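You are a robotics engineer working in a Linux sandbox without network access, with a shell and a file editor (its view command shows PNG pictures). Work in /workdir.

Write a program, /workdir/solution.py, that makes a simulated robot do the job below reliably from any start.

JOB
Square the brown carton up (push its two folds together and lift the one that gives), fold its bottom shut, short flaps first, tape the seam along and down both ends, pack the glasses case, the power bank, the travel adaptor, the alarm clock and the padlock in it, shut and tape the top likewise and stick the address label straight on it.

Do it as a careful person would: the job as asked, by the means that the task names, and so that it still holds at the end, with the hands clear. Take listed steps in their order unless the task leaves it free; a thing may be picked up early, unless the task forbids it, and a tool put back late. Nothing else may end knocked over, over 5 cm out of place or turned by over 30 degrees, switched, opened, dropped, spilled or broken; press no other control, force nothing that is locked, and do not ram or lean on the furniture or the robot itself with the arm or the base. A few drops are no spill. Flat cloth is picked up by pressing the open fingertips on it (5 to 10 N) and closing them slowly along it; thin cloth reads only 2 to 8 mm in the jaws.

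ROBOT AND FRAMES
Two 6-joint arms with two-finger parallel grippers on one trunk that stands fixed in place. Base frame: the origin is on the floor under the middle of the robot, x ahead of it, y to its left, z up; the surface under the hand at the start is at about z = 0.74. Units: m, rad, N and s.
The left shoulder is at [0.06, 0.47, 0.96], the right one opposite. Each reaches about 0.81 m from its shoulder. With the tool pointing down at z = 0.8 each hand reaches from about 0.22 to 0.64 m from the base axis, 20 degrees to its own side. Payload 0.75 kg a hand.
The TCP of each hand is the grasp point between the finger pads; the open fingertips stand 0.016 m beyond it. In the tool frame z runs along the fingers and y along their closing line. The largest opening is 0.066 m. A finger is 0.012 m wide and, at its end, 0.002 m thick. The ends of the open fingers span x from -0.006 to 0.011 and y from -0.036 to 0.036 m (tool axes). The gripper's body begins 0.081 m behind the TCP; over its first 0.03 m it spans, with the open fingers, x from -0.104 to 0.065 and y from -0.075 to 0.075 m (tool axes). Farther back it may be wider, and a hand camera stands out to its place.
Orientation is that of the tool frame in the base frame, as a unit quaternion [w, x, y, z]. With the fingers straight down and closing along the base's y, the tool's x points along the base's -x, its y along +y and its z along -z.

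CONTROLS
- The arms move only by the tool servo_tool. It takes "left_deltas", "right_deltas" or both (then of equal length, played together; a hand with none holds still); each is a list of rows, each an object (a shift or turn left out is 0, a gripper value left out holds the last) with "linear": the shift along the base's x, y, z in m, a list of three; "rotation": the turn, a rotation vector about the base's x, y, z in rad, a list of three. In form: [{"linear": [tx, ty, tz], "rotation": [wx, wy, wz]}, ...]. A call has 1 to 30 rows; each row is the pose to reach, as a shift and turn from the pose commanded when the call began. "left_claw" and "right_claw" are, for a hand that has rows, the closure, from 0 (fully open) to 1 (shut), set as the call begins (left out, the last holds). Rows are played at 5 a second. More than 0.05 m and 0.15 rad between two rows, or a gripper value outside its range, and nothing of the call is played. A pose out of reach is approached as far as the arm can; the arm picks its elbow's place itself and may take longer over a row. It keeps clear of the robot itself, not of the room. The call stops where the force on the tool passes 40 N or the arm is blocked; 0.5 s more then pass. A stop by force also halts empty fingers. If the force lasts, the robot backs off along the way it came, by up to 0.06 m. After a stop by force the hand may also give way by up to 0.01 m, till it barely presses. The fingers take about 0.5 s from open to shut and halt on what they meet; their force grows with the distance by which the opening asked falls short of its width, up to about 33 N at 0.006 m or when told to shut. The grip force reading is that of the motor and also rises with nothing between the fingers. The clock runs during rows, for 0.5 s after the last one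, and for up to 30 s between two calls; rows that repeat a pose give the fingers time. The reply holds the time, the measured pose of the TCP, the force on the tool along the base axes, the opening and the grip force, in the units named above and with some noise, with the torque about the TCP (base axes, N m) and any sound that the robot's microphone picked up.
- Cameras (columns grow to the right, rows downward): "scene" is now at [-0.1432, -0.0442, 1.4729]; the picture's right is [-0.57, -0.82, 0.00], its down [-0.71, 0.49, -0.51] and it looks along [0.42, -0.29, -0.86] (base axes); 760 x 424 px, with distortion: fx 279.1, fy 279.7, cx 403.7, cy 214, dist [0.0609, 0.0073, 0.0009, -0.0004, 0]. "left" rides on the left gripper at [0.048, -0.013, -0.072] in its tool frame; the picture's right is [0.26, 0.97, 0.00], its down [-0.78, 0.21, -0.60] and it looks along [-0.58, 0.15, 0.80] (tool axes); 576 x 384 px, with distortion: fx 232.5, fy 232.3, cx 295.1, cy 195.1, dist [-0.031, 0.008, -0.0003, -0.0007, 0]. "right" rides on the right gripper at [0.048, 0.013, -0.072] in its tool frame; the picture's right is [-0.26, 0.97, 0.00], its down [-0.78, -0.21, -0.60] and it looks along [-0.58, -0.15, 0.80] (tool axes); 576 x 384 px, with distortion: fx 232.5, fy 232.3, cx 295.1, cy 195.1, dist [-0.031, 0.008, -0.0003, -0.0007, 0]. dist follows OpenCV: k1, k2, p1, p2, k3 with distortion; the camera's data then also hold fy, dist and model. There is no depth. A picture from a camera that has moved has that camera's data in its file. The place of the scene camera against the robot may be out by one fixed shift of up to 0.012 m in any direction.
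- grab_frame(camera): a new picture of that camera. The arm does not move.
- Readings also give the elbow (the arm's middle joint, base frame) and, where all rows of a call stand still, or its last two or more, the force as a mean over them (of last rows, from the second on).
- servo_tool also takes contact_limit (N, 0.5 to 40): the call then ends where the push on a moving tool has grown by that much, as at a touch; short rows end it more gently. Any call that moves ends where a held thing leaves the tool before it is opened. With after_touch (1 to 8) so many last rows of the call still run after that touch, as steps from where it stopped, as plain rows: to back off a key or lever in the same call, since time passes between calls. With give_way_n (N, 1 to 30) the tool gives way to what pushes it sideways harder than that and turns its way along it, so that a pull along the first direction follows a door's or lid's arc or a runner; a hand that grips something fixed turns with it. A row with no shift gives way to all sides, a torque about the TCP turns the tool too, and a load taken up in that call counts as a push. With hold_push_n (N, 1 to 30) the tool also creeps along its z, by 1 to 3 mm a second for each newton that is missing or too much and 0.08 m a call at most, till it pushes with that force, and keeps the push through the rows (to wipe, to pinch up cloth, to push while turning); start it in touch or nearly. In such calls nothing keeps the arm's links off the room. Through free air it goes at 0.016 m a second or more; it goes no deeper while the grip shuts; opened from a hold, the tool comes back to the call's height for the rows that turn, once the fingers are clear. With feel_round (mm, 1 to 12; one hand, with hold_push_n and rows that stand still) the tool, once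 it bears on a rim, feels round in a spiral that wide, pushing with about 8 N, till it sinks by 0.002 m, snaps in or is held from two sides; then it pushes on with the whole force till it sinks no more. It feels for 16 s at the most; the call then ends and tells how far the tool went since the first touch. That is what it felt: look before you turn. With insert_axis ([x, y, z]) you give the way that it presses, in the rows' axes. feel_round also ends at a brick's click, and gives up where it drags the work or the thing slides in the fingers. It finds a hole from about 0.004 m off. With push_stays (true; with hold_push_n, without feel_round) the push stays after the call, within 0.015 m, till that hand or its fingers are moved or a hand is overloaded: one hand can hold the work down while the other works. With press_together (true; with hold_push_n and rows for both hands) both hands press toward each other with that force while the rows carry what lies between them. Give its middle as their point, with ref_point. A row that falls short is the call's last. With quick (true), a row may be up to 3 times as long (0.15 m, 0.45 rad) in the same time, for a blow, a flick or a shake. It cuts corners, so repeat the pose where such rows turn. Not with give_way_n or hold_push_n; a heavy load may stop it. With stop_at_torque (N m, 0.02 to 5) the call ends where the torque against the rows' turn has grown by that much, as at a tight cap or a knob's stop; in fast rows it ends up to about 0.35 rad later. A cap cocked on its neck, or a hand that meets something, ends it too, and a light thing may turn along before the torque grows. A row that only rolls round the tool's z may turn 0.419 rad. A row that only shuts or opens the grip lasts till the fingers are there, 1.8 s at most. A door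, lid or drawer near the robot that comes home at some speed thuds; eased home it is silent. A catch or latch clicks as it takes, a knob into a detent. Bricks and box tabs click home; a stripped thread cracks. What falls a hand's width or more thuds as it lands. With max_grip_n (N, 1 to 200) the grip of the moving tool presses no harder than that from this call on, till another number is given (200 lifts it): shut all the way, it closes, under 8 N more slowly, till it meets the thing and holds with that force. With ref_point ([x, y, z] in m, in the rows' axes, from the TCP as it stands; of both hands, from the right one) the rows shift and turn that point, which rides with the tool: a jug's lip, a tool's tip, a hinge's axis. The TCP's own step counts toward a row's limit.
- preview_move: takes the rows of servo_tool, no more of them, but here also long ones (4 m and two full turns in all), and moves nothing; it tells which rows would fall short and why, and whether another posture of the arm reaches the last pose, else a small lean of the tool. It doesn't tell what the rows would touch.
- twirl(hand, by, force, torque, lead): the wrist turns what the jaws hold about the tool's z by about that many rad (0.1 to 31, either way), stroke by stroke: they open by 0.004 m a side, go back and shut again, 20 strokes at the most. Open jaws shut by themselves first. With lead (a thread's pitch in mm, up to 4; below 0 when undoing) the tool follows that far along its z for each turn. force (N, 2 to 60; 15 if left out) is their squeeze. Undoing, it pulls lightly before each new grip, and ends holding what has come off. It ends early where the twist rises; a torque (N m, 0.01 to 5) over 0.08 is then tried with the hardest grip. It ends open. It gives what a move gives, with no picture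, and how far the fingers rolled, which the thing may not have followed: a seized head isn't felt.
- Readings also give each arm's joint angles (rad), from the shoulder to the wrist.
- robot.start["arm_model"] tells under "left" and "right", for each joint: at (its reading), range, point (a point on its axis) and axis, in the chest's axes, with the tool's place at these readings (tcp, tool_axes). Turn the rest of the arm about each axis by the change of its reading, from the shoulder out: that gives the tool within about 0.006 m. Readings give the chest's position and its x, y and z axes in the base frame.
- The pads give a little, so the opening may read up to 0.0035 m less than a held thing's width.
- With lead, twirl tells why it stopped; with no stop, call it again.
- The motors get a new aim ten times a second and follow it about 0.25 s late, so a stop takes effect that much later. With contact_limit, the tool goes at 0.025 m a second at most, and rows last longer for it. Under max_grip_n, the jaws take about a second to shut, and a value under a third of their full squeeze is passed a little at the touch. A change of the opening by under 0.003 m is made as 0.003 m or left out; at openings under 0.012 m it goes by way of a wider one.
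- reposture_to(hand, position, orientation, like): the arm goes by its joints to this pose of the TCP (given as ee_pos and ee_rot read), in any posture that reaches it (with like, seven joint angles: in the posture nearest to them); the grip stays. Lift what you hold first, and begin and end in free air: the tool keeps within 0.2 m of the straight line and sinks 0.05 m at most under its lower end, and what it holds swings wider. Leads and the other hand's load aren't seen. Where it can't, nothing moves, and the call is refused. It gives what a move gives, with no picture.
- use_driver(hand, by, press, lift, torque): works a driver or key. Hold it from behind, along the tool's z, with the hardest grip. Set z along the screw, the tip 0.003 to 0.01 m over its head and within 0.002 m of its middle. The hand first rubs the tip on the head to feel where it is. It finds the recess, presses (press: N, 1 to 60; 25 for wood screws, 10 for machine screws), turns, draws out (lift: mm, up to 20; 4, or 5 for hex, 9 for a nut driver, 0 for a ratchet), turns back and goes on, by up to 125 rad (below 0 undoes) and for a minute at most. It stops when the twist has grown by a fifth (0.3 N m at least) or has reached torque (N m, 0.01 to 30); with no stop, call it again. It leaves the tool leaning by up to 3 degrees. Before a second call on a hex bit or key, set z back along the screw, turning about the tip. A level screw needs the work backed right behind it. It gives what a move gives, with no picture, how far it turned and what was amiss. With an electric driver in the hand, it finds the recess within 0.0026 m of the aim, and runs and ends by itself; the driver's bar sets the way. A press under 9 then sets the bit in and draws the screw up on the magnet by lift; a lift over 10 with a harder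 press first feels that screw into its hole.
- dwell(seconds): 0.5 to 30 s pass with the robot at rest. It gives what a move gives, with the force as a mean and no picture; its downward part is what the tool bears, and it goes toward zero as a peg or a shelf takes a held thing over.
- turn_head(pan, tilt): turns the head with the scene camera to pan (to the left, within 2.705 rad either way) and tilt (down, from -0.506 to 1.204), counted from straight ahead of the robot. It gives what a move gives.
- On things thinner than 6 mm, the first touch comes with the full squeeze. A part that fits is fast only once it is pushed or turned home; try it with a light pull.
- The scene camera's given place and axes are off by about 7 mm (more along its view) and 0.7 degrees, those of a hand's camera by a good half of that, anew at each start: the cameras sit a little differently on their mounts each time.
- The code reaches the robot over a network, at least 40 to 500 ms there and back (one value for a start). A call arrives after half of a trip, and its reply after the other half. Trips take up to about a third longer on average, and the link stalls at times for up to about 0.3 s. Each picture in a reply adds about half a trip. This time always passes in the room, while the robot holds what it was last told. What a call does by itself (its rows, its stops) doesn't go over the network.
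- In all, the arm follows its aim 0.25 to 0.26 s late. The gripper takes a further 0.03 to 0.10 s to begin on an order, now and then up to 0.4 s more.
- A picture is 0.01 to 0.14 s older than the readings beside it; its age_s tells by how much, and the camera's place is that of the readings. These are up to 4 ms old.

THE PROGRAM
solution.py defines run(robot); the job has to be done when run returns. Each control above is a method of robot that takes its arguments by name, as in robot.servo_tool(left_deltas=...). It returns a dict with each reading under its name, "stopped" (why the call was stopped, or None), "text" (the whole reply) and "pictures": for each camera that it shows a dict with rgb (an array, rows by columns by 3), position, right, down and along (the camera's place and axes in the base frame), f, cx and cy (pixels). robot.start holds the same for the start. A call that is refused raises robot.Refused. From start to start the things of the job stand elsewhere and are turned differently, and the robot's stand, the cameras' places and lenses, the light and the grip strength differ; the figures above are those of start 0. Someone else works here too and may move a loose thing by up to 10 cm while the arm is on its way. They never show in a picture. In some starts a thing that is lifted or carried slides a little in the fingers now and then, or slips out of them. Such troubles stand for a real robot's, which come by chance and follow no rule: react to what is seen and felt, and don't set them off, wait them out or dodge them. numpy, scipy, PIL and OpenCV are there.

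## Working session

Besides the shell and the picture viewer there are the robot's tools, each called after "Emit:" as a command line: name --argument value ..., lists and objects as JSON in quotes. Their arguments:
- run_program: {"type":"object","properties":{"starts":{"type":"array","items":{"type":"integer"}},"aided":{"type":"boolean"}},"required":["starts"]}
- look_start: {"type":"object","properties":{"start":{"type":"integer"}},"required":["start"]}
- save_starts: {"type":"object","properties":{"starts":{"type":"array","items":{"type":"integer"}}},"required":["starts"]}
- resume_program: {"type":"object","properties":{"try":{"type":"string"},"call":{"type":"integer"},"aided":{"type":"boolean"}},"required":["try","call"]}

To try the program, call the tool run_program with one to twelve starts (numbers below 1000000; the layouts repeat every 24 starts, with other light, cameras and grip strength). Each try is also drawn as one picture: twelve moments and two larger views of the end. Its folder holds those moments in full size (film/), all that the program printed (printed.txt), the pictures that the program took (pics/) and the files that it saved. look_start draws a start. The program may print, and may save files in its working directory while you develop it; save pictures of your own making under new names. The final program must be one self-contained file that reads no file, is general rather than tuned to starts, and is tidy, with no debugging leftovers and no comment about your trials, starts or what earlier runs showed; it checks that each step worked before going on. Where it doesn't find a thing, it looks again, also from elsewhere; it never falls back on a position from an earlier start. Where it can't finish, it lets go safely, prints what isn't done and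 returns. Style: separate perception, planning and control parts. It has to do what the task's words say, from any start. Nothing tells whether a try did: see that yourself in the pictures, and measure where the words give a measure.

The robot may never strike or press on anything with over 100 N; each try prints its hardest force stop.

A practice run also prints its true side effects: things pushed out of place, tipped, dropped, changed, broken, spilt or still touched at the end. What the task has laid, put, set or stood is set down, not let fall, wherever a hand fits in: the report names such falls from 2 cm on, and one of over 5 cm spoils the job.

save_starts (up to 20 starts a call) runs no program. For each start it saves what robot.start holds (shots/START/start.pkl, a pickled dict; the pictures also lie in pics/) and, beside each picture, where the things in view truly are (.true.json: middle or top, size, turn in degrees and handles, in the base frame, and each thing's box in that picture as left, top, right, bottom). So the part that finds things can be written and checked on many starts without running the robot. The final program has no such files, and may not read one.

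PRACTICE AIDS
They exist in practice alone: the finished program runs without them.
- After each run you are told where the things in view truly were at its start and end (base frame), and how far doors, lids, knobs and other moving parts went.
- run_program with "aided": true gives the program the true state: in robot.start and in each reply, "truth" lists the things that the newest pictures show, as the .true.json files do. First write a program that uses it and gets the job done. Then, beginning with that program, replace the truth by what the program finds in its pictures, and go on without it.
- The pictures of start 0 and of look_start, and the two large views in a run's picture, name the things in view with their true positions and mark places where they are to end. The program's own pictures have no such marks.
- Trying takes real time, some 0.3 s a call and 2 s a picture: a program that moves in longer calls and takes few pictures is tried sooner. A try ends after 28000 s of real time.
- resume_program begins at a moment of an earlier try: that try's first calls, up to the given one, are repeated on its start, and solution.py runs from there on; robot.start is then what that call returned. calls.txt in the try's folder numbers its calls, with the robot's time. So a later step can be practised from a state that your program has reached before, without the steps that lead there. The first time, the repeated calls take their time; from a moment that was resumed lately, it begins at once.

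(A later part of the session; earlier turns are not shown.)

```bash
cd /workdir; ls; wc -l src/*; ls dev tmp | head -100
```

```text
dev
pics
runs
shots
solution.py
src
start0
tmp
   22 src/00_head.py
  125 src/10_geometry.py
  121 src/20_arm.py
   84 src/25_things.py
  240 src/30_camera.py
   61 src/32_calibration.py
  128 src/34_finding.py
   82 src/40_route.py
  136 src/42_motions.py
  137 src/44_sites.py
   98 src/46_moving_items.py
  208 src/50_control.py
   93 src/55_bench.py
  147 src/60_job.py
 1682 total
dev:
__pycache__
calib0.py
calib1.py
calib2.py
calib3.py
core.py
data.py
dry
ed.py
exp_flap1.py
exp_flap2.py
exp_flap3.py
exp_flap4.py
exp_sq.py
exp_stand.py
exp_stand2.py
exp_stand3.py
exp_stand4.py
fake.py
fing.py
gun.py
hooks.py
lay.py
layouts.py
lib.py
log
ov.py
pack.py
res
steps.py
view.py

tmp:
006_start14.pkl
006_start38.pkl
a.txt
an.py
an2.py
an3.py
an4.py
b.txt
comp.py
comp2.py
dry
f1.py
f2.pkl
f2.py
f3.py
layouts.pk
m1.png
m2.png
mont.py
o1
o2
t.py
t2.py
t3.py
v.png
```

```bash
cd /workdir; cat src/00_head* src/10_* src/20_* src/25_*
```

```text
"""Erect, pack, tape and label a carton with two arms.

Parts, in order: geometry, arm model, perception, planning, control, the job's steps.
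Lengths are in m, forces in N; angles are in degrees, except joint angles and rotation vectors (rad).
"""
from collections import namedtuple
from itertools import product

import cv2
import numpy as np
from scipy.sparse.csgraph import dijkstra
from scipy.spatial import ConvexHull, KDTree
from scipy.spatial.transform import Rotation

SIDES = ('left', 'right')
TABLE_Z = 0.74


class Trouble(Exception):
    """A step did not go as it should."""


# ======================================================================== geometry

X, Y, Z = np.eye(3)
ZERO = np.zeros(3)
rad, deg = np.radians, np.degrees
norm = np.linalg.norm


def vec(*values):
    return np.array(values, float)


def unit(v):
    return v / norm(v)


def sin(angle):
    return np.sin(rad(angle))


def cos(angle):
    return np.cos(rad(angle))


def wrap(angle, period=360):
    return (angle + period / 2) % period - period / 2


def heading(v):
    return deg(np.arctan2(v[1], v[0]))


def spin(rotvec):
    return Rotation.from_rotvec(rotvec).as_matrix()


def turn(axis, angle):
    return spin(axis * rad(angle))


def rotvec_of(R):
    return Rotation.from_matrix(R).as_rotvec()


def tool(head, pitch, roll=0):
    """Tool axes from the fingers' heading and pitch below level; at roll 0 the jaws close level."""
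    return turn(Z, head) @ turn(Y, 90 + pitch) @ turn(Z, roll)


def shifted(pose, by):
    return pose[0] + by, pose[1]


def between(a, b, fractions):
    """Poses at these fractions of the straight way from a to b."""
    turns = spin(np.outer(fractions, rotvec_of(b[1] @ a[1].T)))
    return [(a[0] + f * (b[0] - a[0]), T @ a[1]) for f, T in zip(fractions, turns)]


class Frame:
    """A level frame on the table: W is its first axis, U the one to the left of W."""

    def __init__(self, x, y, yaw):
        self.x, self.y, self.yaw = float(x), float(y), float(yaw)
        self.R = turn(Z, yaw)
        self.W, self.U = self.R[:, 0], self.R[:, 1]
        self.origin, self.numbers = vec(x, y, 0), vec(x, y, yaw)

    def at(self, w, u, z):
        return self.origin + self.R @ vec(w, u, z)

    def world(self, points):
        return self.origin + points @ self.R.T

    def local(self, points):
        return (points - self.origin) @ self.R

    def moved(self, w=0.0, u=0.0, yaw=0.0):
        return Frame(*self.at(w, u, 0)[:2], self.yaw + yaw)

    def pose(self, local):
        """A pose given in this frame, in the base frame."""
        return self.world(local[0]), self.R @ local[1]

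    def poses(self, local):
        return [self.pose(pose) for pose in local]

    def gap(self, other):
        """Distance and turn to another frame."""
        return norm(self.origin - other.origin), abs(wrap(self.yaw - other.yaw))

    def __repr__(self):
        return f'({self.x:.4f}, {self.y:.4f}, {self.yaw:.1f})'


BASE = Frame(0, 0, 0)


class Block:
    """An upright box that stands in the arms' way."""

    def __init__(self, frame, w, u, z):
        low, high = np.array([w, u, z], float).T
        self.frame, self.centre, self.half = frame, (low + high) / 2, (high - low) / 2

    def distance(self, points):
        d = np.abs(self.frame.local(points) - self.centre) - self.half
        return norm(np.maximum(d, 0), axis=-1) + np.minimum(d.max(-1), 0)


def brick(x, y, z, rounding=0.0):
    """Corner points of a box between these limits, with its edges rounded."""
    low, high = np.array([x, y, z], float).T
    signs = np.array(list(product((-1, 1), repeat=3)))
    corners = (low + high) / 2 + signs * ((high - low) / 2 - rounding)
    if not rounding:
        return corners
    bulge = np.array([unit(vec(*d)) for d in product((0, 1), repeat=3) if any(d)])
    return (corners[:, None] + rounding * signs[:, None] * bulge).reshape(-1, 3)


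def drum(x, y, radius, z):
    return np.array([(x + radius * cos(a), y + radius * sin(a), end) for a in range(0, 360, 15) for end in z])


# ======================================================================== arm model

SHOULDER = {'left': vec(0.06, 0.47, 0.96), 'right': vec(0.06, -0.47, 0.96)}
JOINT_SIGN = {'left': vec(-1, 1, 1, -1, 1, -1), 'right': vec(1, 1, 1, 1, 1, 1)}
JOINT_LOW = vec(-3.0543, -1.8151, 0.0349, -3.0543, -1.8326, -3.0543)
JOINT_HIGH = vec(3.0543, 1.2217, 3.1067, 3.0543, 2.1991, 3.0543)
ELBOW_BENT = 0.72                      # a straighter elbow misreads forces
UPPER_ARM, FOREARM, HAND = vec(0.0596, 0, 0.3), 0.3, 0.1997
FINGERTIP = vec(0.0037, 0, 0.016)
MAX_OPENING = 0.066
SAG = vec(0.011, 0.003, 0.0026, 0.013, 0.013, 0.03)          # rad per N m of the arm's own weight
GIVE = vec(0.011, 0.0038, 0.0044, 0.013, 0.013, 0.096)       # rad per N m of any other load


def about(axis, angle):
    """Rotation matrices about the y (1) or z (2) axis for an array of angles."""
    R = np.zeros(np.shape(angle) + (3, 3))
    i, j = (axis + 1) % 3, (axis + 2) % 3
    R[..., axis, axis] = 1
    R[..., i, i] = R[..., j, j] = np.cos(angle)
    R[..., j, i] = np.sin(angle)
    R[..., i, j] = -R[..., j, i]
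    return R


def chain(side, q):
    """Elbow, wrist, TCP and the six links' axes; q may hold many postures."""
    q = q * JOINT_SIGN[side]
    axes = [about(2, q[..., 0])]
    for joint, axis in enumerate((1, 1, 2, 1, 2), 1):
        axes.append(axes[-1] @ about(axis, q[..., joint]))
    elbow = SHOULDER[side] + axes[1] @ UPPER_ARM
    wrist = elbow + axes[2][..., 2] * FOREARM
    return elbow, wrist, wrist + axes[5][..., 2] * HAND, axes


def forward(side, q):
    _, _, tcp, axes = chain(side, q)
    return tcp, axes[5]


def stacked(poses):
    return np.array([p for p, _ in poses]), np.array([R for _, R in poses])


def inverse(side, p, R):
    """Both wrist postures for poses of any shape, as (..., 2, 6); out of reach the elbow comes out straight."""
    w = p - R[..., 2] * HAND - SHOULDER[side]
    upper, crook = norm(UPPER_ARM), np.arctan2(UPPER_ARM[0], UPPER_ARM[2])
    bend = np.arccos(np.clip(((w * w).sum(-1) - upper ** 2 - FOREARM ** 2) / (2 * upper * FOREARM), -1, 1))
    waist = np.arctan2(w[..., 1], w[..., 0])
    lift = (np.arctan2(np.hypot(w[..., 0], w[..., 1]), w[..., 2]) - crook
            - np.arctan2(FOREARM * np.sin(bend), upper + FOREARM * np.cos(bend)))
    M = (about(2, waist) @ about(1, lift + bend + crook)).swapaxes(-1, -2) @ R
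    both = [np.stack([waist, lift, bend + crook, np.arctan2(s * M[..., 1, 2], s * M[..., 0, 2]),
                      s * np.arccos(np.clip(M[..., 2, 2], -1, 1)), np.arctan2(s * M[..., 2, 1], -s * M[..., 2, 0])], -1)
            for s in (1, -1)]
    return np.stack(both, -2) * JOINT_SIGN[side]


def follow(pairs, q):
    """From pairs of postures (..., steps, 2, 6), those that follow on q without a jump."""
    path = []
    for pair in np.moveaxis(pairs, -3, 0):
        first, second = pair[..., 0, :], pair[..., 1, :]
        q = np.where(np.abs(first - q).sum(-1, keepdims=True) < np.abs(second - q).sum(-1, keepdims=True), first, second)
        path.append(q)
    return np.stack(path, -2)


def slack(path):
    """How far runs of postures (..., steps, 6) keep from the joints' ends, a straight elbow and a wrist flip (rad)."""
    room = np.minimum(np.minimum(path - JOINT_LOW, JOINT_HIGH - path).min(-1), path[..., 2] - ELBOW_BENT).min(-1)
    return np.minimum(room, 1.6 - 2 * np.abs(np.diff(path, axis=-2)).max((-1, -2), initial=0))


def joint_torques(side, q, loads):
    """Torques from loads given as (point, force, number of joints that bear it)."""
    elbow, wrist, _, axes = chain(side, q)
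    directions = np.array([R[:, a] for R, a in zip(axes, (2, 1, 1, 2, 1, 2))]) * JOINT_SIGN[side][:, None]
    pivots = np.array([SHOULDER[side], SHOULDER[side], elbow, wrist, wrist, wrist])
    torques = np.zeros(6)
    for point, force, n in loads:
        torques[:n] += (np.cross(point - pivots[:n], force) * directions[:n]).sum(1)
    return torques


def own_weight(side, q):
    elbow, wrist, _, axes = chain(side, q)
    masses = ((0.8, 0.3 * SHOULDER[side] + 0.7 * elbow, 2), (0.32, 0.65 * elbow + 0.35 * wrist, 3),
              (0.41, 0.17 * elbow + 0.83 * wrist, 4), (0.115, wrist + axes[5][:, 2] * 0.047, 5),
              (0.55, wrist + axes[5] @ vec(-0.012, 0, 0.1), 6))
    return joint_torques(side, q, [(point, -9.81 * mass * Z, n) for mass, point, n in masses])


def tip_at(point, R, tip=FINGERTIP):
    """The pose that puts the middle of the fingertips at a point."""
    return point - R @ tip, R


def hand_balls(opening=MAX_OPENING):
    """Balls (x, y, z, radius) in the tool frame that fill the gripper; the first eight are the fingers."""
    fingers = [(x, s * (opening / 2 + y), z, r) for x, y, z, r in
               ((0.004, 0.001, 0.011, 0.005), (0.003, 0.005, -0.004, 0.008),
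                (0.002, 0.011, -0.024, 0.014), (0.0, 0.011, -0.05, 0.022)) for s in (1, -1)]
    rail = [(0, y, -0.093, 0.02) for y in (-0.058, -0.03, 0, 0.03, 0.058)]
    cameras = [(-0.082, 0, -0.105, 0.028), (-0.045, 0, -0.12, 0.02), (0.05, 0.01, -0.085, 0.017),
               (0.05, -0.01, -0.085, 0.017)]
    motors = [(0, 0, -0.13, 0.035), (0, 0, -0.165, 0.035), (0, 0, -0.2, 0.038)]
    return np.array(fingers + rail + cameras + motors)


def arm_balls(side, q, hand):
    """Centres (..., balls, 3) and radii of the balls that fill a whole arm."""
    elbow, wrist, tcp, axes = chain(side, q)
    links = [elbow + f * (wrist - elbow) for f in (0, 0.2, 0.4, 0.6, 0.8)]
    links += [elbow + f * (SHOULDER[side] - elbow) for f in (0.2, 0.4)]
    centres = np.concatenate([tcp[..., None, :] + hand[:, :3] @ axes[5].swapaxes(-1, -2), np.stack(links, -2)], -2)
    return centres, np.r_[hand[:, 3], [0.04] * len(links)]


# ======================================================================== the things

BOARD = 0.0035
INNER_U, INNER_W = 0.25, 0.195                 # the carton's inside, along the seam and across it
HALF_U, HALF_W = (INNER_U + BOARD) / 2, (INNER_W + BOARD) / 2
HALF_HEIGHT, FLAP = 0.0485, 0.099
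HIGH_TOP = 0.9363                              # the shut face while the carton stands on its open flaps
LOW_TOP = 0.8398                               # and while it stands on its shut bottom
FLOOR = TABLE_Z + 2 * BOARD

Item = namedtuple('Item', 'length width height rounding')
ITEMS = {'glasses case': Item(0.14, 0.052, 0.034, 0.008), 'power bank': Item(0.092, 0.048, 0.022, 0.005),
         'travel adaptor': Item(0.048, 0.048, 0.038, 0.004), 'alarm clock': Item(0.056, 0.054, 0.025, 0.004),
         'padlock': Item(0.037, 0.038, 0.018, 0.002)}
SHACKLE = 0.027                                # how far it stands out of the padlock's body, along W

GUN_Z = 0.769                                  # the gun's middle plane while it lies on its side
ROLLER, ROLLER_RADIUS = vec(0.143, -0.048, 0), 0.012
LABEL_Z, LABEL_LENGTH, LABEL_WIDTH = 0.815, 0.13, 0.092


def tube(shear, upper=(0, 0, 0, 0), lower=(0, 0, 0, 0)):
    """The carton's walls and flaps, with the tube's axis along z and the long walls along y.

    shear is the angle of the short walls (90 is square). The flaps' angles (0 is open, 90 shut, None left out)
    come in the order near, left, far, right.
    """
    across = INNER_W * vec(sin(shear), -cos(shear), 0)
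    ring = np.array([-INNER_U * Y, INNER_U * Y, INNER_U * Y + 2 * across, 2 * across - INNER_U * Y]) / 2 - across / 2
    panels = []
    for wall in range(4):
        a, b = ring[wall], ring[(wall + 1) % 4]
        along, half = unit(b - a), norm(b - a) / 2
        out = np.cross(Z, along)
        middle, hinge = (a + b + BOARD * out) / 2, HALF_HEIGHT - BOARD * (wall % 2)
        panels.append(middle + brick((-half, half), (-BOARD / 2, BOARD / 2), (-hinge, hinge)) @ [along, out, Z])
        for end, angle in ((Z, upper[wall]), (-Z, lower[wall])):
            if angle is not None:
                axes = [along, cos(angle) * out + sin(angle) * end, cos(angle) * end - sin(angle) * out]
                flap = brick((0.003 - half, half - 0.003), (-BOARD / 2, BOARD / 2), (0, FLAP))
                panels.append(middle + hinge * end + flap @ axes)
    return panels


def lying_carton(frame, shear):
    """The panels of the tube that lies on a long wall, whose middle is the frame's origin."""
    centre = vec(0, -INNER_W / 2 * cos(shear), TABLE_Z + BOARD + INNER_W / 2 * sin(shear))
    return [frame.world(centre + panel @ [Z, Y, -X]) for panel in tube(shear)]


def standing_carton(frame, top, upper=(0, 0, 0, 0), shear=90):
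    """The panels of the carton that stands round the frame's origin, with its upper creases below this top."""
    lower = (0, 0, 0, 0) if top == HIGH_TOP else (None,) * 4
    return [frame.world(panel + (top - BOARD / 2 - HALF_HEIGHT) * Z) for panel in tube(shear, upper, lower)]


def item_solid(name):
    length, width, height, rounding = ITEMS[name]
    return brick((-length / 2, length / 2), (-width / 2, width / 2), (TABLE_Z, TABLE_Z + height), rounding)


def item_block(name, frame):
    length, width, height, _ = ITEMS[name]
    return Block(frame, (-length / 2, length / 2 + SHACKLE * (name == 'padlock')), (-width / 2, width / 2), (0, TABLE_Z + height))


def gun_solids():
    """The gun's handle and roll. Its x runs from handle to roll, its z along the roll's axis."""
    return [brick((-0.15, -0.025), (-0.028, -0.006), (-0.017, 0.017), 0.005), drum(0.04, 0.011, 0.053, (-0.024, 0.024))]


def gun_blocks(frame):
    return {'gun': Block(frame, (-0.02, 0.157), (-0.062, 0.066), (0, 0.797)),
            'gun handle': Block(frame, (-0.152, 0), (-0.03, -0.004), (0, 0.788))}


def label_solid(z):
    return brick((-LABEL_LENGTH / 2, LABEL_LENGTH / 2), (-LABEL_WIDTH / 2, LABEL_WIDTH / 2), (z, z + 0.0005))


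def feeder_block(label):
    return Block(label, (-LABEL_LENGTH / 2, 0.08), (-0.06, 0.06), (0, LABEL_Z + 0.002))
```

```bash
cd /workdir; cat src/30_* src/32_* src/34_*
```

```text
# ======================================================================== perception: pictures

class View:
    """A picture, and the true place of the camera that took it."""

    def __init__(self, picture, arm=None):
        self.rgb = picture['rgb'].astype(np.float32)
        self.focal, self.centre = vec(picture['f'], picture['fy']), vec(picture['cx'], picture['cy'])
        self.dist = vec(*picture['dist'])
        self.told = vec(*picture['position']), np.array([picture['right'], picture['down'], picture['along']]).T
        self.position, self.axes = self.told
        self.side, self.reading = (arm.side, arm.reading) if arm else (None, None)
        self.table_colour = None       # how this camera renders the table top

    def correct(self, mount, offsets=None):
        """Place the camera, given its turn and shift on its mount and the arm's joint offsets."""
        position, axes = self.told
        if self.side is None:
            self.position, self.axes = position + mount[3:], spin(mount[:3]) @ axes
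        else:
            (p0, R0), (p, R) = forward(self.side, self.reading), forward(self.side, self.reading + offsets)
            self.position = p + R @ (R0.T @ (position - p0) + mount[3:])
            self.axes, self.hand = R @ spin(mount[:3]) @ R0.T @ axes, (p, R)
        return self

    def project(self, points):
        local = (points - self.position) @ self.axes
        x, y = np.moveaxis(np.clip(local[..., :2] / np.maximum(local[..., 2:], 1e-3), -2, 2), -1, 0)
        k1, k2, p1, p2, k3 = self.dist
        r = x * x + y * y
        gain = 1 + r * (k1 + r * (k2 + r * k3))
        return self.centre + self.focal * np.stack([x * gain + 2 * p1 * x * y + p2 * (r + 2 * x * x),
                                                    y * gain + 2 * p2 * x * y + p1 * (r + 2 * y * y)], -1)

    def rays(self, pixels):
        flat = cv2.undistortPoints(((pixels - self.centre) / self.focal).reshape(-1, 1, 2), np.eye(3), self.dist)
        return flat.reshape(-1, 2) @ self.axes[:, :2].T + self.axes[:, 2]

    def on_level(self, pixels, z):
        """Where the rays through these pixels meet the level z."""
        rays = self.rays(pixels)
        return self.position + rays * ((z - self.position[2]) / np.minimum(rays[:, 2:], -1e-6))

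    def inside(self, pixels, border=2):
        return ((pixels > border) & (pixels < vec(*self.rgb.shape[1::-1]) - 1 - border)).all(-1)

    def colours(self, pixels):
        """Colours relative to the table's, as red over green, blue over green and brightness (logarithms)."""
        r, g, b = np.moveaxis(np.log((sample(self.rgb, pixels) + 4) / (self.table_colour + 4)), -1, 0)
        return r - g, b - g, g

    def shows(self, colour, points):
        """Which of these points are in the picture and have this colour there."""
        pixels = self.project(points)
        return self.inside(pixels) & colour(*self.colours(pixels))


def sample(image, pixels):
    """An image's values at any array of pixels."""
    flat = pixels.reshape(-1, 2).astype(np.float32)
    table = np.resize(flat, (len(flat) // 1024 + 1, 1024, 2))
    values = cv2.remap(image, table, None, cv2.INTER_LINEAR).reshape(-1, *image.shape[2:])[:len(flat)]
    return values.reshape(pixels.shape[:-1] + image.shape[2:])


def level_grid(x, y, z, step):
    return np.stack(np.meshgrid(np.arange(*x, step), np.arange(*y, step), z, indexing='ij'), -1)[:, :, 0]


def table_colour(views):
    """The colour of the table top, which is the bluest large area ahead of the robot."""
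    colours = []
    for view in views:
        pixels = view.project(level_grid((0.3, 0.8), (-0.8, 0.3), TABLE_Z, 0.01))
        colours.append(sample(view.rgb, pixels[view.inside(pixels)]))
    colours = np.concatenate(colours)
    colours = colours[colours.min(1) > 75]
    blueness = np.log(colours[:, 2] / colours[:, 0])
    return np.median(colours[np.abs(blueness - np.percentile(blueness, 85)) < 0.05], 0)


def is_table(r, b, light):
    return (np.abs(r) < 0.09) & (b > -0.1) & (b < 0.15) & (light > -0.55)


def is_board(r, b, light):
    return (r > 0.22) & (b < -0.28) & (b > -1.1) & (r < 0.16 - 0.7 * b) & (light > -1.5)


def is_dark(r, b, light):
    grey = (np.abs(r - 0.17) < 0.1) & (np.abs(b + 0.1) < 0.1)
    return grey & (light < -0.35) | (np.abs(r - 0.14) < 0.2) & (np.abs(b + 0.1) < 0.2) & (light < -0.8) | (light < -1.5)


def is_white(r, b, light):
    return (np.abs(r - 0.16) < 0.09) & (np.abs(b + 0.13) < 0.11) & (light > -0.12)


def is_purple(r, b, light):
    return (r > 0.3) & (b > 0.22)


def is_navy(r, b, light):
    return (r < -0.2) & (b > 0.13)


def is_green(r, b, light):
    return (r < -0.13) & (b < -0.25)


def is_pale_green(r, b, light):
    return (r < 0.12) & (b < -0.1) & (light > -0.1)


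def is_brass(r, b, light):
    return (r > 0.15) & (r < 0.1 - 0.42 * b) & (b < -0.75)


def is_red_or_orange(r, b, light):
    return (r > 0.5) & (r > 0.25 - 0.35 * b) & (b < 0.1)


def either(*colours):
    return lambda *values: np.any([colour(*values) for colour in colours], 0)


# ======================================================================== perception: fitting shapes

def entry_depth(solid, origin, rays):
    """How far along each ray a convex solid begins; inf where the ray misses it."""
    planes = ConvexHull(solid).equations
    slope = rays @ planes[:, :3].T
    depth = -(planes[:, :3] @ origin + planes[:, 3]) / np.where(slope == 0, 1e-12, slope)
    near, far = np.where(slope < 0, depth, 0).max(1), np.where(slope >= 0, depth, np.inf).min(1)
    return np.where(near < far, near, np.inf)


class Outline:
    """Points on the visible contours of convex solids, each matched with an edge in a picture.

    The edge has the solids' colour on its inner side. One with the colour `cover` on its outer side is taken for
    something in front. Contours within the silhouette count only with `inner`.
    """

    def __init__(self, view, solids, colour, reach, cover=is_dark, inner=False):
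        self.view = view
        corners = np.concatenate(solids)
        self.ends, self.share, owner = self.spread(view, solids)
        points = self.points(corners)
        pixels = view.project(points)
        along = view.project(points + 1e-4 * (corners[self.ends[:, 1]] - corners[self.ends[:, 0]])) - pixels
        self.normals = along[:, ::-1] * (1, -1) / (norm(along, axis=1, keepdims=True) + 1e-12)
        keep = view.inside(pixels, 4) & ((points - view.position) @ view.axes[:, 2] > 0.03)
        within = np.zeros(len(points), bool)
        if len(solids) > 1 and len(points):
            rays, beside = points - view.position, view.rays(pixels + 2.5 * self.normals)
            for i, solid in enumerate(solids):
                keep &= (owner == i) | (entry_depth(solid, view.position, rays) > 1 - 0.002 / norm(rays, axis=1))
                within |= (owner != i) & np.isfinite(entry_depth(solid, view.position, beside))
        keep &= inner | ~within
        self.expected = keep.sum()
        offsets = self.search(pixels[keep], self.normals[keep], within[keep], colour, cover, reach)
        keep[keep] = np.isfinite(offsets)
        self.ends, self.share, self.normals = self.ends[keep], self.share[keep], self.normals[keep]
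        self.found = pixels[keep] + offsets[np.isfinite(offsets), None] * self.normals

    @staticmethod
    def spread(view, solids):
        """For points spread round each solid's contour: the corners they lie between, where, and the solid."""
        ends, share, owner, first = [], [], [], 0
        for number, solid in enumerate(solids):
            directions = np.r_[[ZERO], solid - view.position]
            hull = ConvexHull(directions)
            touching = (hull.simplices == 0).any(1)
            pairs = np.sort(hull.simplices[touching])[:, 1:] - 1
            directions = directions[1:] / norm(directions[1:], axis=1, keepdims=True)
            backward = (np.cross(*directions[pairs.T]) * hull.equations[touching, :3]).sum(1) > 0
            pairs[backward] = pairs[backward, ::-1]
            lengths = np.r_[0, np.cumsum(norm(directions[pairs[:, 0]] - directions[pairs[:, 1]], axis=1))]
            marks = np.linspace(0, lengths[-1], int(np.clip(lengths[-1] * view.focal[0] / 4, 0, 150)), endpoint=False)
            place = np.interp(marks + lengths[-1] / 400, lengths, np.arange(len(lengths)))
            ends.append(first + pairs[place.astype(int)])
            share.append(place % 1)
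            owner.append(np.full(len(place), number))
            first += len(solid)
        return np.concatenate(ends), np.concatenate(share), np.concatenate(owner)

    def search(self, pixels, normals, within, colour, cover, reach):
        """The offset along each normal of the likeliest edge; nan where there is none."""
        steps = np.arange(-reach - 3, reach + 3.1, 0.5)
        lines = pixels[:, None] + steps[:, None] * normals[:, None]
        tangents = normals[:, None, ::-1] * (1, -1)
        rgb = sum(sample(self.view.rgb, lines + k * tangents) for k in (-1, 0, 1)) / (3 * self.view.table_colour)
        change = rgb[:, 8:-4] - rgb[:, 4:-8]
        level = change.mean(-1, keepdims=True)
        strength = np.hypot(norm(change - level, axis=-1), level[..., 0] * np.where(within, 1, 0.3)[:, None])
        values = self.view.colours(lines)
        own, covered = colour(*values), cover(*values) | ~self.view.inside(lines, 0)
        fits = own[:, 1:-11] & ~covered[:, 12:] & ~covered[:, 11:-1] & (within[:, None] | ~own[:, 11:-1])
        before, here, after = strength[:, :-2], strength[:, 1:-1], strength[:, 2:]
        peaks = fits[:, 1:-1] & (here > before) & (here >= after) & (here > 0.03)
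        score = peaks * np.minimum(here, 0.25) / (1 + (steps[7:-7] / reach) ** 2 * 2)
        best = np.arange(len(score)), score.argmax(1)
        bend = np.minimum(before[best] - 2 * here[best] + after[best], -1e-9)
        return np.where(score[best] > 0, steps[7:-7][best[1]] + 0.25 * (before[best] - after[best]) / bend, np.nan)

    def points(self, corners):
        a, b = corners[self.ends[:, 0]], corners[self.ends[:, 1]]
        return a + self.share[:, None] * (b - a)

    def errors(self, corners):
        """How many pixels the solids with these corners lie from the matched edges."""
        return ((self.view.project(self.points(corners)) - self.found) * self.normals).sum(1)


def improve(errors, values, prior, spread, tolerance, rounds=4):
    """Robust Gauss-Newton steps on errors(values), with values drawn toward a prior of this spread."""
    for _ in range(rounds):
        now = errors(values)
        slopes = np.array([errors(values + 0.01 * step) - now for step in np.diag(spread)]).T / 0.01
        weights = 1 / (1 + (now / tolerance) ** 2) ** 2 / (1.5 * tolerance) ** 2
        matrix = slopes.T @ (weights[:, None] * slopes) + np.eye(len(values))
        values = values - spread * np.linalg.solve(matrix, slopes.T @ (weights * now) + (values - prior) / spread)
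    return values


def fit(views, shape, guess, spread, colour, reaches=(8, 5, 3, 2), **options):
    """Fit the solids shape(values) to the views; gives the values and the share of the contour that agrees."""
    values, spread = vec(*guess), vec(*spread)
    for reach in reaches:
        outlines = [Outline(view, shape(values), colour, reach, **options) for view in views]

        def errors(trial):
            corners = np.concatenate(shape(trial))
            return np.concatenate([outline.errors(corners) for outline in outlines])

        values = improve(errors, values, vec(*guess), spread, reach / 2, 3)
    return values, (np.abs(errors(values)) < 1.2).sum() / max(sum(outline.expected for outline in outlines), 1)


# ======================================================================== perception: calibration

SCENE_SPREAD = np.r_[rad([0.6] * 3), [0.009] * 3]
OFFSET_SPREAD = rad([2.5] * 6)
MOUNT_SPREAD = np.r_[rad([0.35] * 3), [0.003] * 3]


def table_top(x0, x1, y0, y1, yaw):
    return Frame(0, 0, yaw).world(np.array([(x, y, TABLE_Z) for x in (x0, x1) for y in (y0, y1)]))


def finger_faces(side):
    """The open fingers' ends as the hand's camera sees them, in the tool frame."""
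    far = np.array([(-0.0115, 0.035, -0.02), (-0.0015, 0.0336, 0.016), (0.0086, 0.0336, 0.016), (0.0151, 0.052, -0.02)])
    near = np.array([(-0.0104, 0.035, -0.02), (-0.0014, 0.0328, 0.016), (0.0092, 0.0328, 0.016), (0.0153, 0.052, -0.02)])
    toward = 1 if side == 'right' else -1
    return far * (1, -toward, 1), near * (1, toward, 1)


class Calibration:
    """Fits the joint offsets and the camera mounts to pictures of things on the table, its edges and the fingers."""

    def __init__(self, scene, hands, table, things):
        """hands holds each side's views; things holds (frame, solids, colour, cover) by name."""
        self.scene, self.hands, self.things = scene, hands, things
        unknowns = {'scene': (np.zeros(6), SCENE_SPREAD), 'table': (table, (0.03, 0.03, 0.03, 0.03, 0.1))}
        for side in hands:
            unknowns[side, 'offsets'], unknowns[side, 'mount'] = (np.zeros(6), OFFSET_SPREAD), (np.zeros(6), MOUNT_SPREAD)
        unknowns.update({name: (thing[0].numbers, (0.03, 0.03, 5)) for name, thing in things.items()})
        self.values = {name: guess for name, (guess, _) in unknowns.items()}
        self.prior, self.spread = (np.concatenate(column) for column in zip(*unknowns.values()))

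    def sights(self, vector):
        """Put everything where this vector of unknowns has it; gives (view, solids, colour, cover) for all in sight."""
        self.values = dict(zip(self.values, np.split(vector, np.cumsum([len(v) for v in self.values.values()]))))
        targets = [(table_top(*self.values['table'])[None], is_table, is_dark)]
        targets += [(Frame(*self.values[name]).world(self.things[name][1]), *self.things[name][2:]) for name in self.things]
        views, fingers = [self.scene.correct(self.values['scene'])], []
        for side, own in self.hands.items():
            views += [view.correct(self.values[side, 'mount'], self.values[side, 'offsets']) for view in own]
            fingers += [(view, (view.hand[0] + face @ view.hand[1].T)[None], is_dark, is_dark)
                        for view in own[:3] for face in finger_faces(side)]
        return [(view, *target) for view in views for target in targets] + fingers

    def solve(self):
        """Find the values; gives the share of the matched edges that agree, for the hand that does worse."""
        vector = self.prior
        for reach in (28, 20, 14, 9, 6, 4, 3, 2):
            outlines = [Outline(view, solids, colour, reach, cover)
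                        for view, solids, colour, cover in self.sights(vector)]

            def errors(trial):
                return [outline.errors(sight[1].reshape(-1, 3)) if len(outline.found) else []
                        for outline, sight in zip(outlines, self.sights(trial))]

            vector = improve(lambda trial: np.concatenate(errors(trial)), vector, self.prior, self.spread, reach / 2, 2)
        misses = list(zip(outlines, errors(vector)))
        return min(np.mean(np.abs(np.concatenate([e for outline, e in misses if outline.view.side == side])) < 1.2)
                   for side in self.hands)


# ======================================================================== perception: finding things

# for each item: its colour, one that it shows at least in part, and one that it never shows
ITEM_LOOKS = {'glasses case': (is_purple, is_purple, is_green), 'power bank': (is_navy, is_navy, is_green),
              'travel adaptor': (is_white, is_white, is_green),
              'alarm clock': (either(is_green, is_white, is_pale_green), is_green, is_purple),
              'padlock': (either(is_brass, is_board), is_brass, is_red_or_orange)}


def patches(view, colour, z, area, step=0.003, closing=0.0, opening=0.006):
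    """The patches of a colour on the level z, without gaps and strips up to a width; largest first, as points."""
    grid = level_grid(area[:2], area[2:], z, step)
    mask = view.shows(colour, grid).astype(np.uint8)
    for kind, width in ((cv2.MORPH_CLOSE, closing), (cv2.MORPH_OPEN, opening)):
        mask = cv2.morphologyEx(mask, kind, cv2.getStructuringElement(cv2.MORPH_ELLIPSE, (int(width / step) | 1,) * 2),
                                borderType=cv2.BORDER_CONSTANT, borderValue=0)
    _, labels, stats, _ = cv2.connectedComponentsWithStats(mask, connectivity=4)
    return [grid[labels == 1 + i] for i in np.argsort(-stats[1:, cv2.CC_STAT_AREA])[:30]]


def rectangle(points):
    """The least rectangle round some points: a frame with W along its longer side, its length and its width."""
    centre, (a, b), angle = cv2.minAreaRect(points[:, :2].astype(np.float32))
    return Frame(*centre, angle + 90 * (b > a)), max(a, b), min(a, b)


def find_table(view):
    """The table's edges: least and most x, least and most y, and its turn."""
    parts = patches(view, is_table, TABLE_Z, (0.1, 1.4, -1.4, 0.8), 0.005)
    points = np.concatenate([part for part in parts if len(part) > 0.15 * len(parts[0])])
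    low, high = np.percentile(points, (0.3, 99.7), axis=0)
    return vec(low[0], high[0], low[1], high[1], 0)


def find_flat_carton(view, table):
    """The frame of the flat carton, or None."""
    area = table[0] + 0.012, 0.8, table[2] + 0.02, table[3] - 0.02
    for points in patches(view, is_board, TABLE_Z + 0.01, area, 0.004, 0.02, 0.16)[:2]:
        middle = rectangle(points)[0]
        guess = Frame(middle.x, middle.y, wrap(middle.yaw - 90, 180)).moved(u=INNER_W / 2)
        frame, share = place([view], lying_carton(BASE, 2), guess, is_board, (0.03, 0.03, 8), reaches=(12, 8, 4, 2))
        if share > 0.4:
            return frame
    return None


def place(views, solids, guess, colour, spread=(0.02, 0.02, 20), **options):
    """Fit solids that stand in a frame; gives the frame and the share of their contour that agrees."""
    values, share = fit(views, lambda v: [Frame(*v).world(solid) for solid in solids], (guess.x, guess.y, guess.yaw),
                        spread, colour, **options)
    return Frame(*values), share


def pixels_for(view, length, point):
    return length * view.focal[0] / norm(point - view.position)


def find_item(view, name, area, step=0.003):
    """The frame of an item within this area of the table, or None."""
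    item, (colour, telltale, rival) = ITEMS[name], ITEM_LOOKS[name]
    grid = level_grid(area[:2], area[2:], TABLE_Z + 0.6 * item.height, step)
    own, telling, rivalling = (view.shows(c, grid).astype(np.float32) for c in (colour, telltale, rival))
    extent = step * (int(item.length / 2 / step) + 8.5)
    window = level_grid((step / 2 - extent, extent), (step / 2 - extent, extent), 0, step)
    best = 0.3, None
    for yaw in range(0, 180 if item.length > 1.5 * item.width else 90, 10):
        beyond = (np.abs(Frame(0, 0, yaw).local(window)[..., :2]) - (item.length / 2, item.width / 2)).max(-1)
        inner, ring = beyond < 0, (beyond > 0.003) & (beyond < 0.012)
        score = (cv2.filter2D(own, -1, inner / inner.sum() - ring / ring.sum())
                 + np.minimum(3 * cv2.filter2D(telling - 3 * rivalling, -1, inner / inner.sum()) - 0.5, 0))
        if score.max() > best[0]:
            best = score.max(), Frame(*grid.reshape(-1, 3)[score.argmax(), :2], yaw)
    if best[1] is None:
        return None
    guess = toward_shackle(view, best[1]) if name == 'padlock' else best[1]
    reach = max(pixels_for(view, 0.007, guess.at(0, 0, TABLE_Z)), 3)
    return place([view], [item_solid(name)], guess, colour, (0.005, 0.005, 8), reaches=(reach, 0.7 * reach, 3, 2))[0]


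def toward_shackle(view, body):
    """The padlock's frame, turned so that W points to the steel beside its body."""
    shackle = level_grid((0.027, 0.043), (-0.012, 0.013), TABLE_Z + 0.01, 0.003).reshape(-1, 3)
    frames = [body.moved(yaw=yaw) for yaw in range(0, 360, 5)]
    r, b, light = view.colours(view.project(np.array([frame.world(shackle) for frame in frames])))
    steel = np.where((r > 0.3) | (r < 0) | (np.abs(b + 0.15) > 0.25) | (light < -1.1), 0, r - b).mean(1)
    return frames[np.argmax(sum(np.roll(steel, shift) for shift in range(-2, 3)))]


def find_gun(view, area):
    """The frame of the tape gun that lies on its side, or None."""
    found = [(None, 0.4)]
    for points in patches(view, is_red_or_orange, GUN_Z + 0.01, area, closing=0.03)[:2]:
        centre = points.mean(0)
        axis = np.linalg.svd(points - centre, full_matrices=False)[2][0]
        for way in (axis, -axis):
            guess = Frame(*centre[:2], heading(way) - 10).moved(w=-0.005)
            reach = max(pixels_for(view, 0.015, centre), 8)
            found.append(place([view], [solid + GUN_Z * Z for solid in gun_solids()], guess, is_red_or_orange,
                               reaches=(reach, reach / 2, 3, 2)))
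    return max(found, key=lambda result: result[1])[0]


def find_label(view, z, area):
    """The frame of the label on the level z, with W along it and away from the robot; or None."""
    found, paper = [(None, 0.4)], either(is_white, is_green)
    for points in patches(view, paper, z, area, closing=0.012)[:4]:
        guess, length, width = rectangle(points)
        if 0.7 < length / LABEL_LENGTH < 1.3 and 0.7 < width / LABEL_WIDTH < 1.3:
            found.append(place([view], [label_solid(z)], Frame(guess.x, guess.y, wrap(guess.yaw, 180)), paper,
                               cover=is_purple))
    return max(found, key=lambda result: result[1])[0]


def find_card(view, table, label):
    """A block round the card that stands at the back of the table, or None."""
    feeder = label.world(brick((-0.08, 0.09), (-0.07, 0.07), (TABLE_Z, LABEL_Z + 0.01)))
    for points in patches(view, is_white, TABLE_Z, (0.6, 1.0, table[2] + 0.1, table[3] - 0.1), closing=0.02)[:1]:
        points = points[np.isinf(entry_depth(feeder, view.position, points - view.position))]
        if len(points) > 1000:
            corners = points[ConvexHull(points[:, :2]).vertices]
            edges = np.roll(corners, -1, 0) - corners
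            foot = np.argmax(-edges[:, 1] - np.abs(edges[:, 0]))
            frame = Frame(*corners[foot, :2], heading(edges[foot]) + 90)
            w, u, _ = frame.local(points).T
            return Block(frame, (-0.005, 0.15), (u[w < 0.04].min() - 0.01, u[w < 0.04].max() + 0.01), (0, 1.02))
    return None
```

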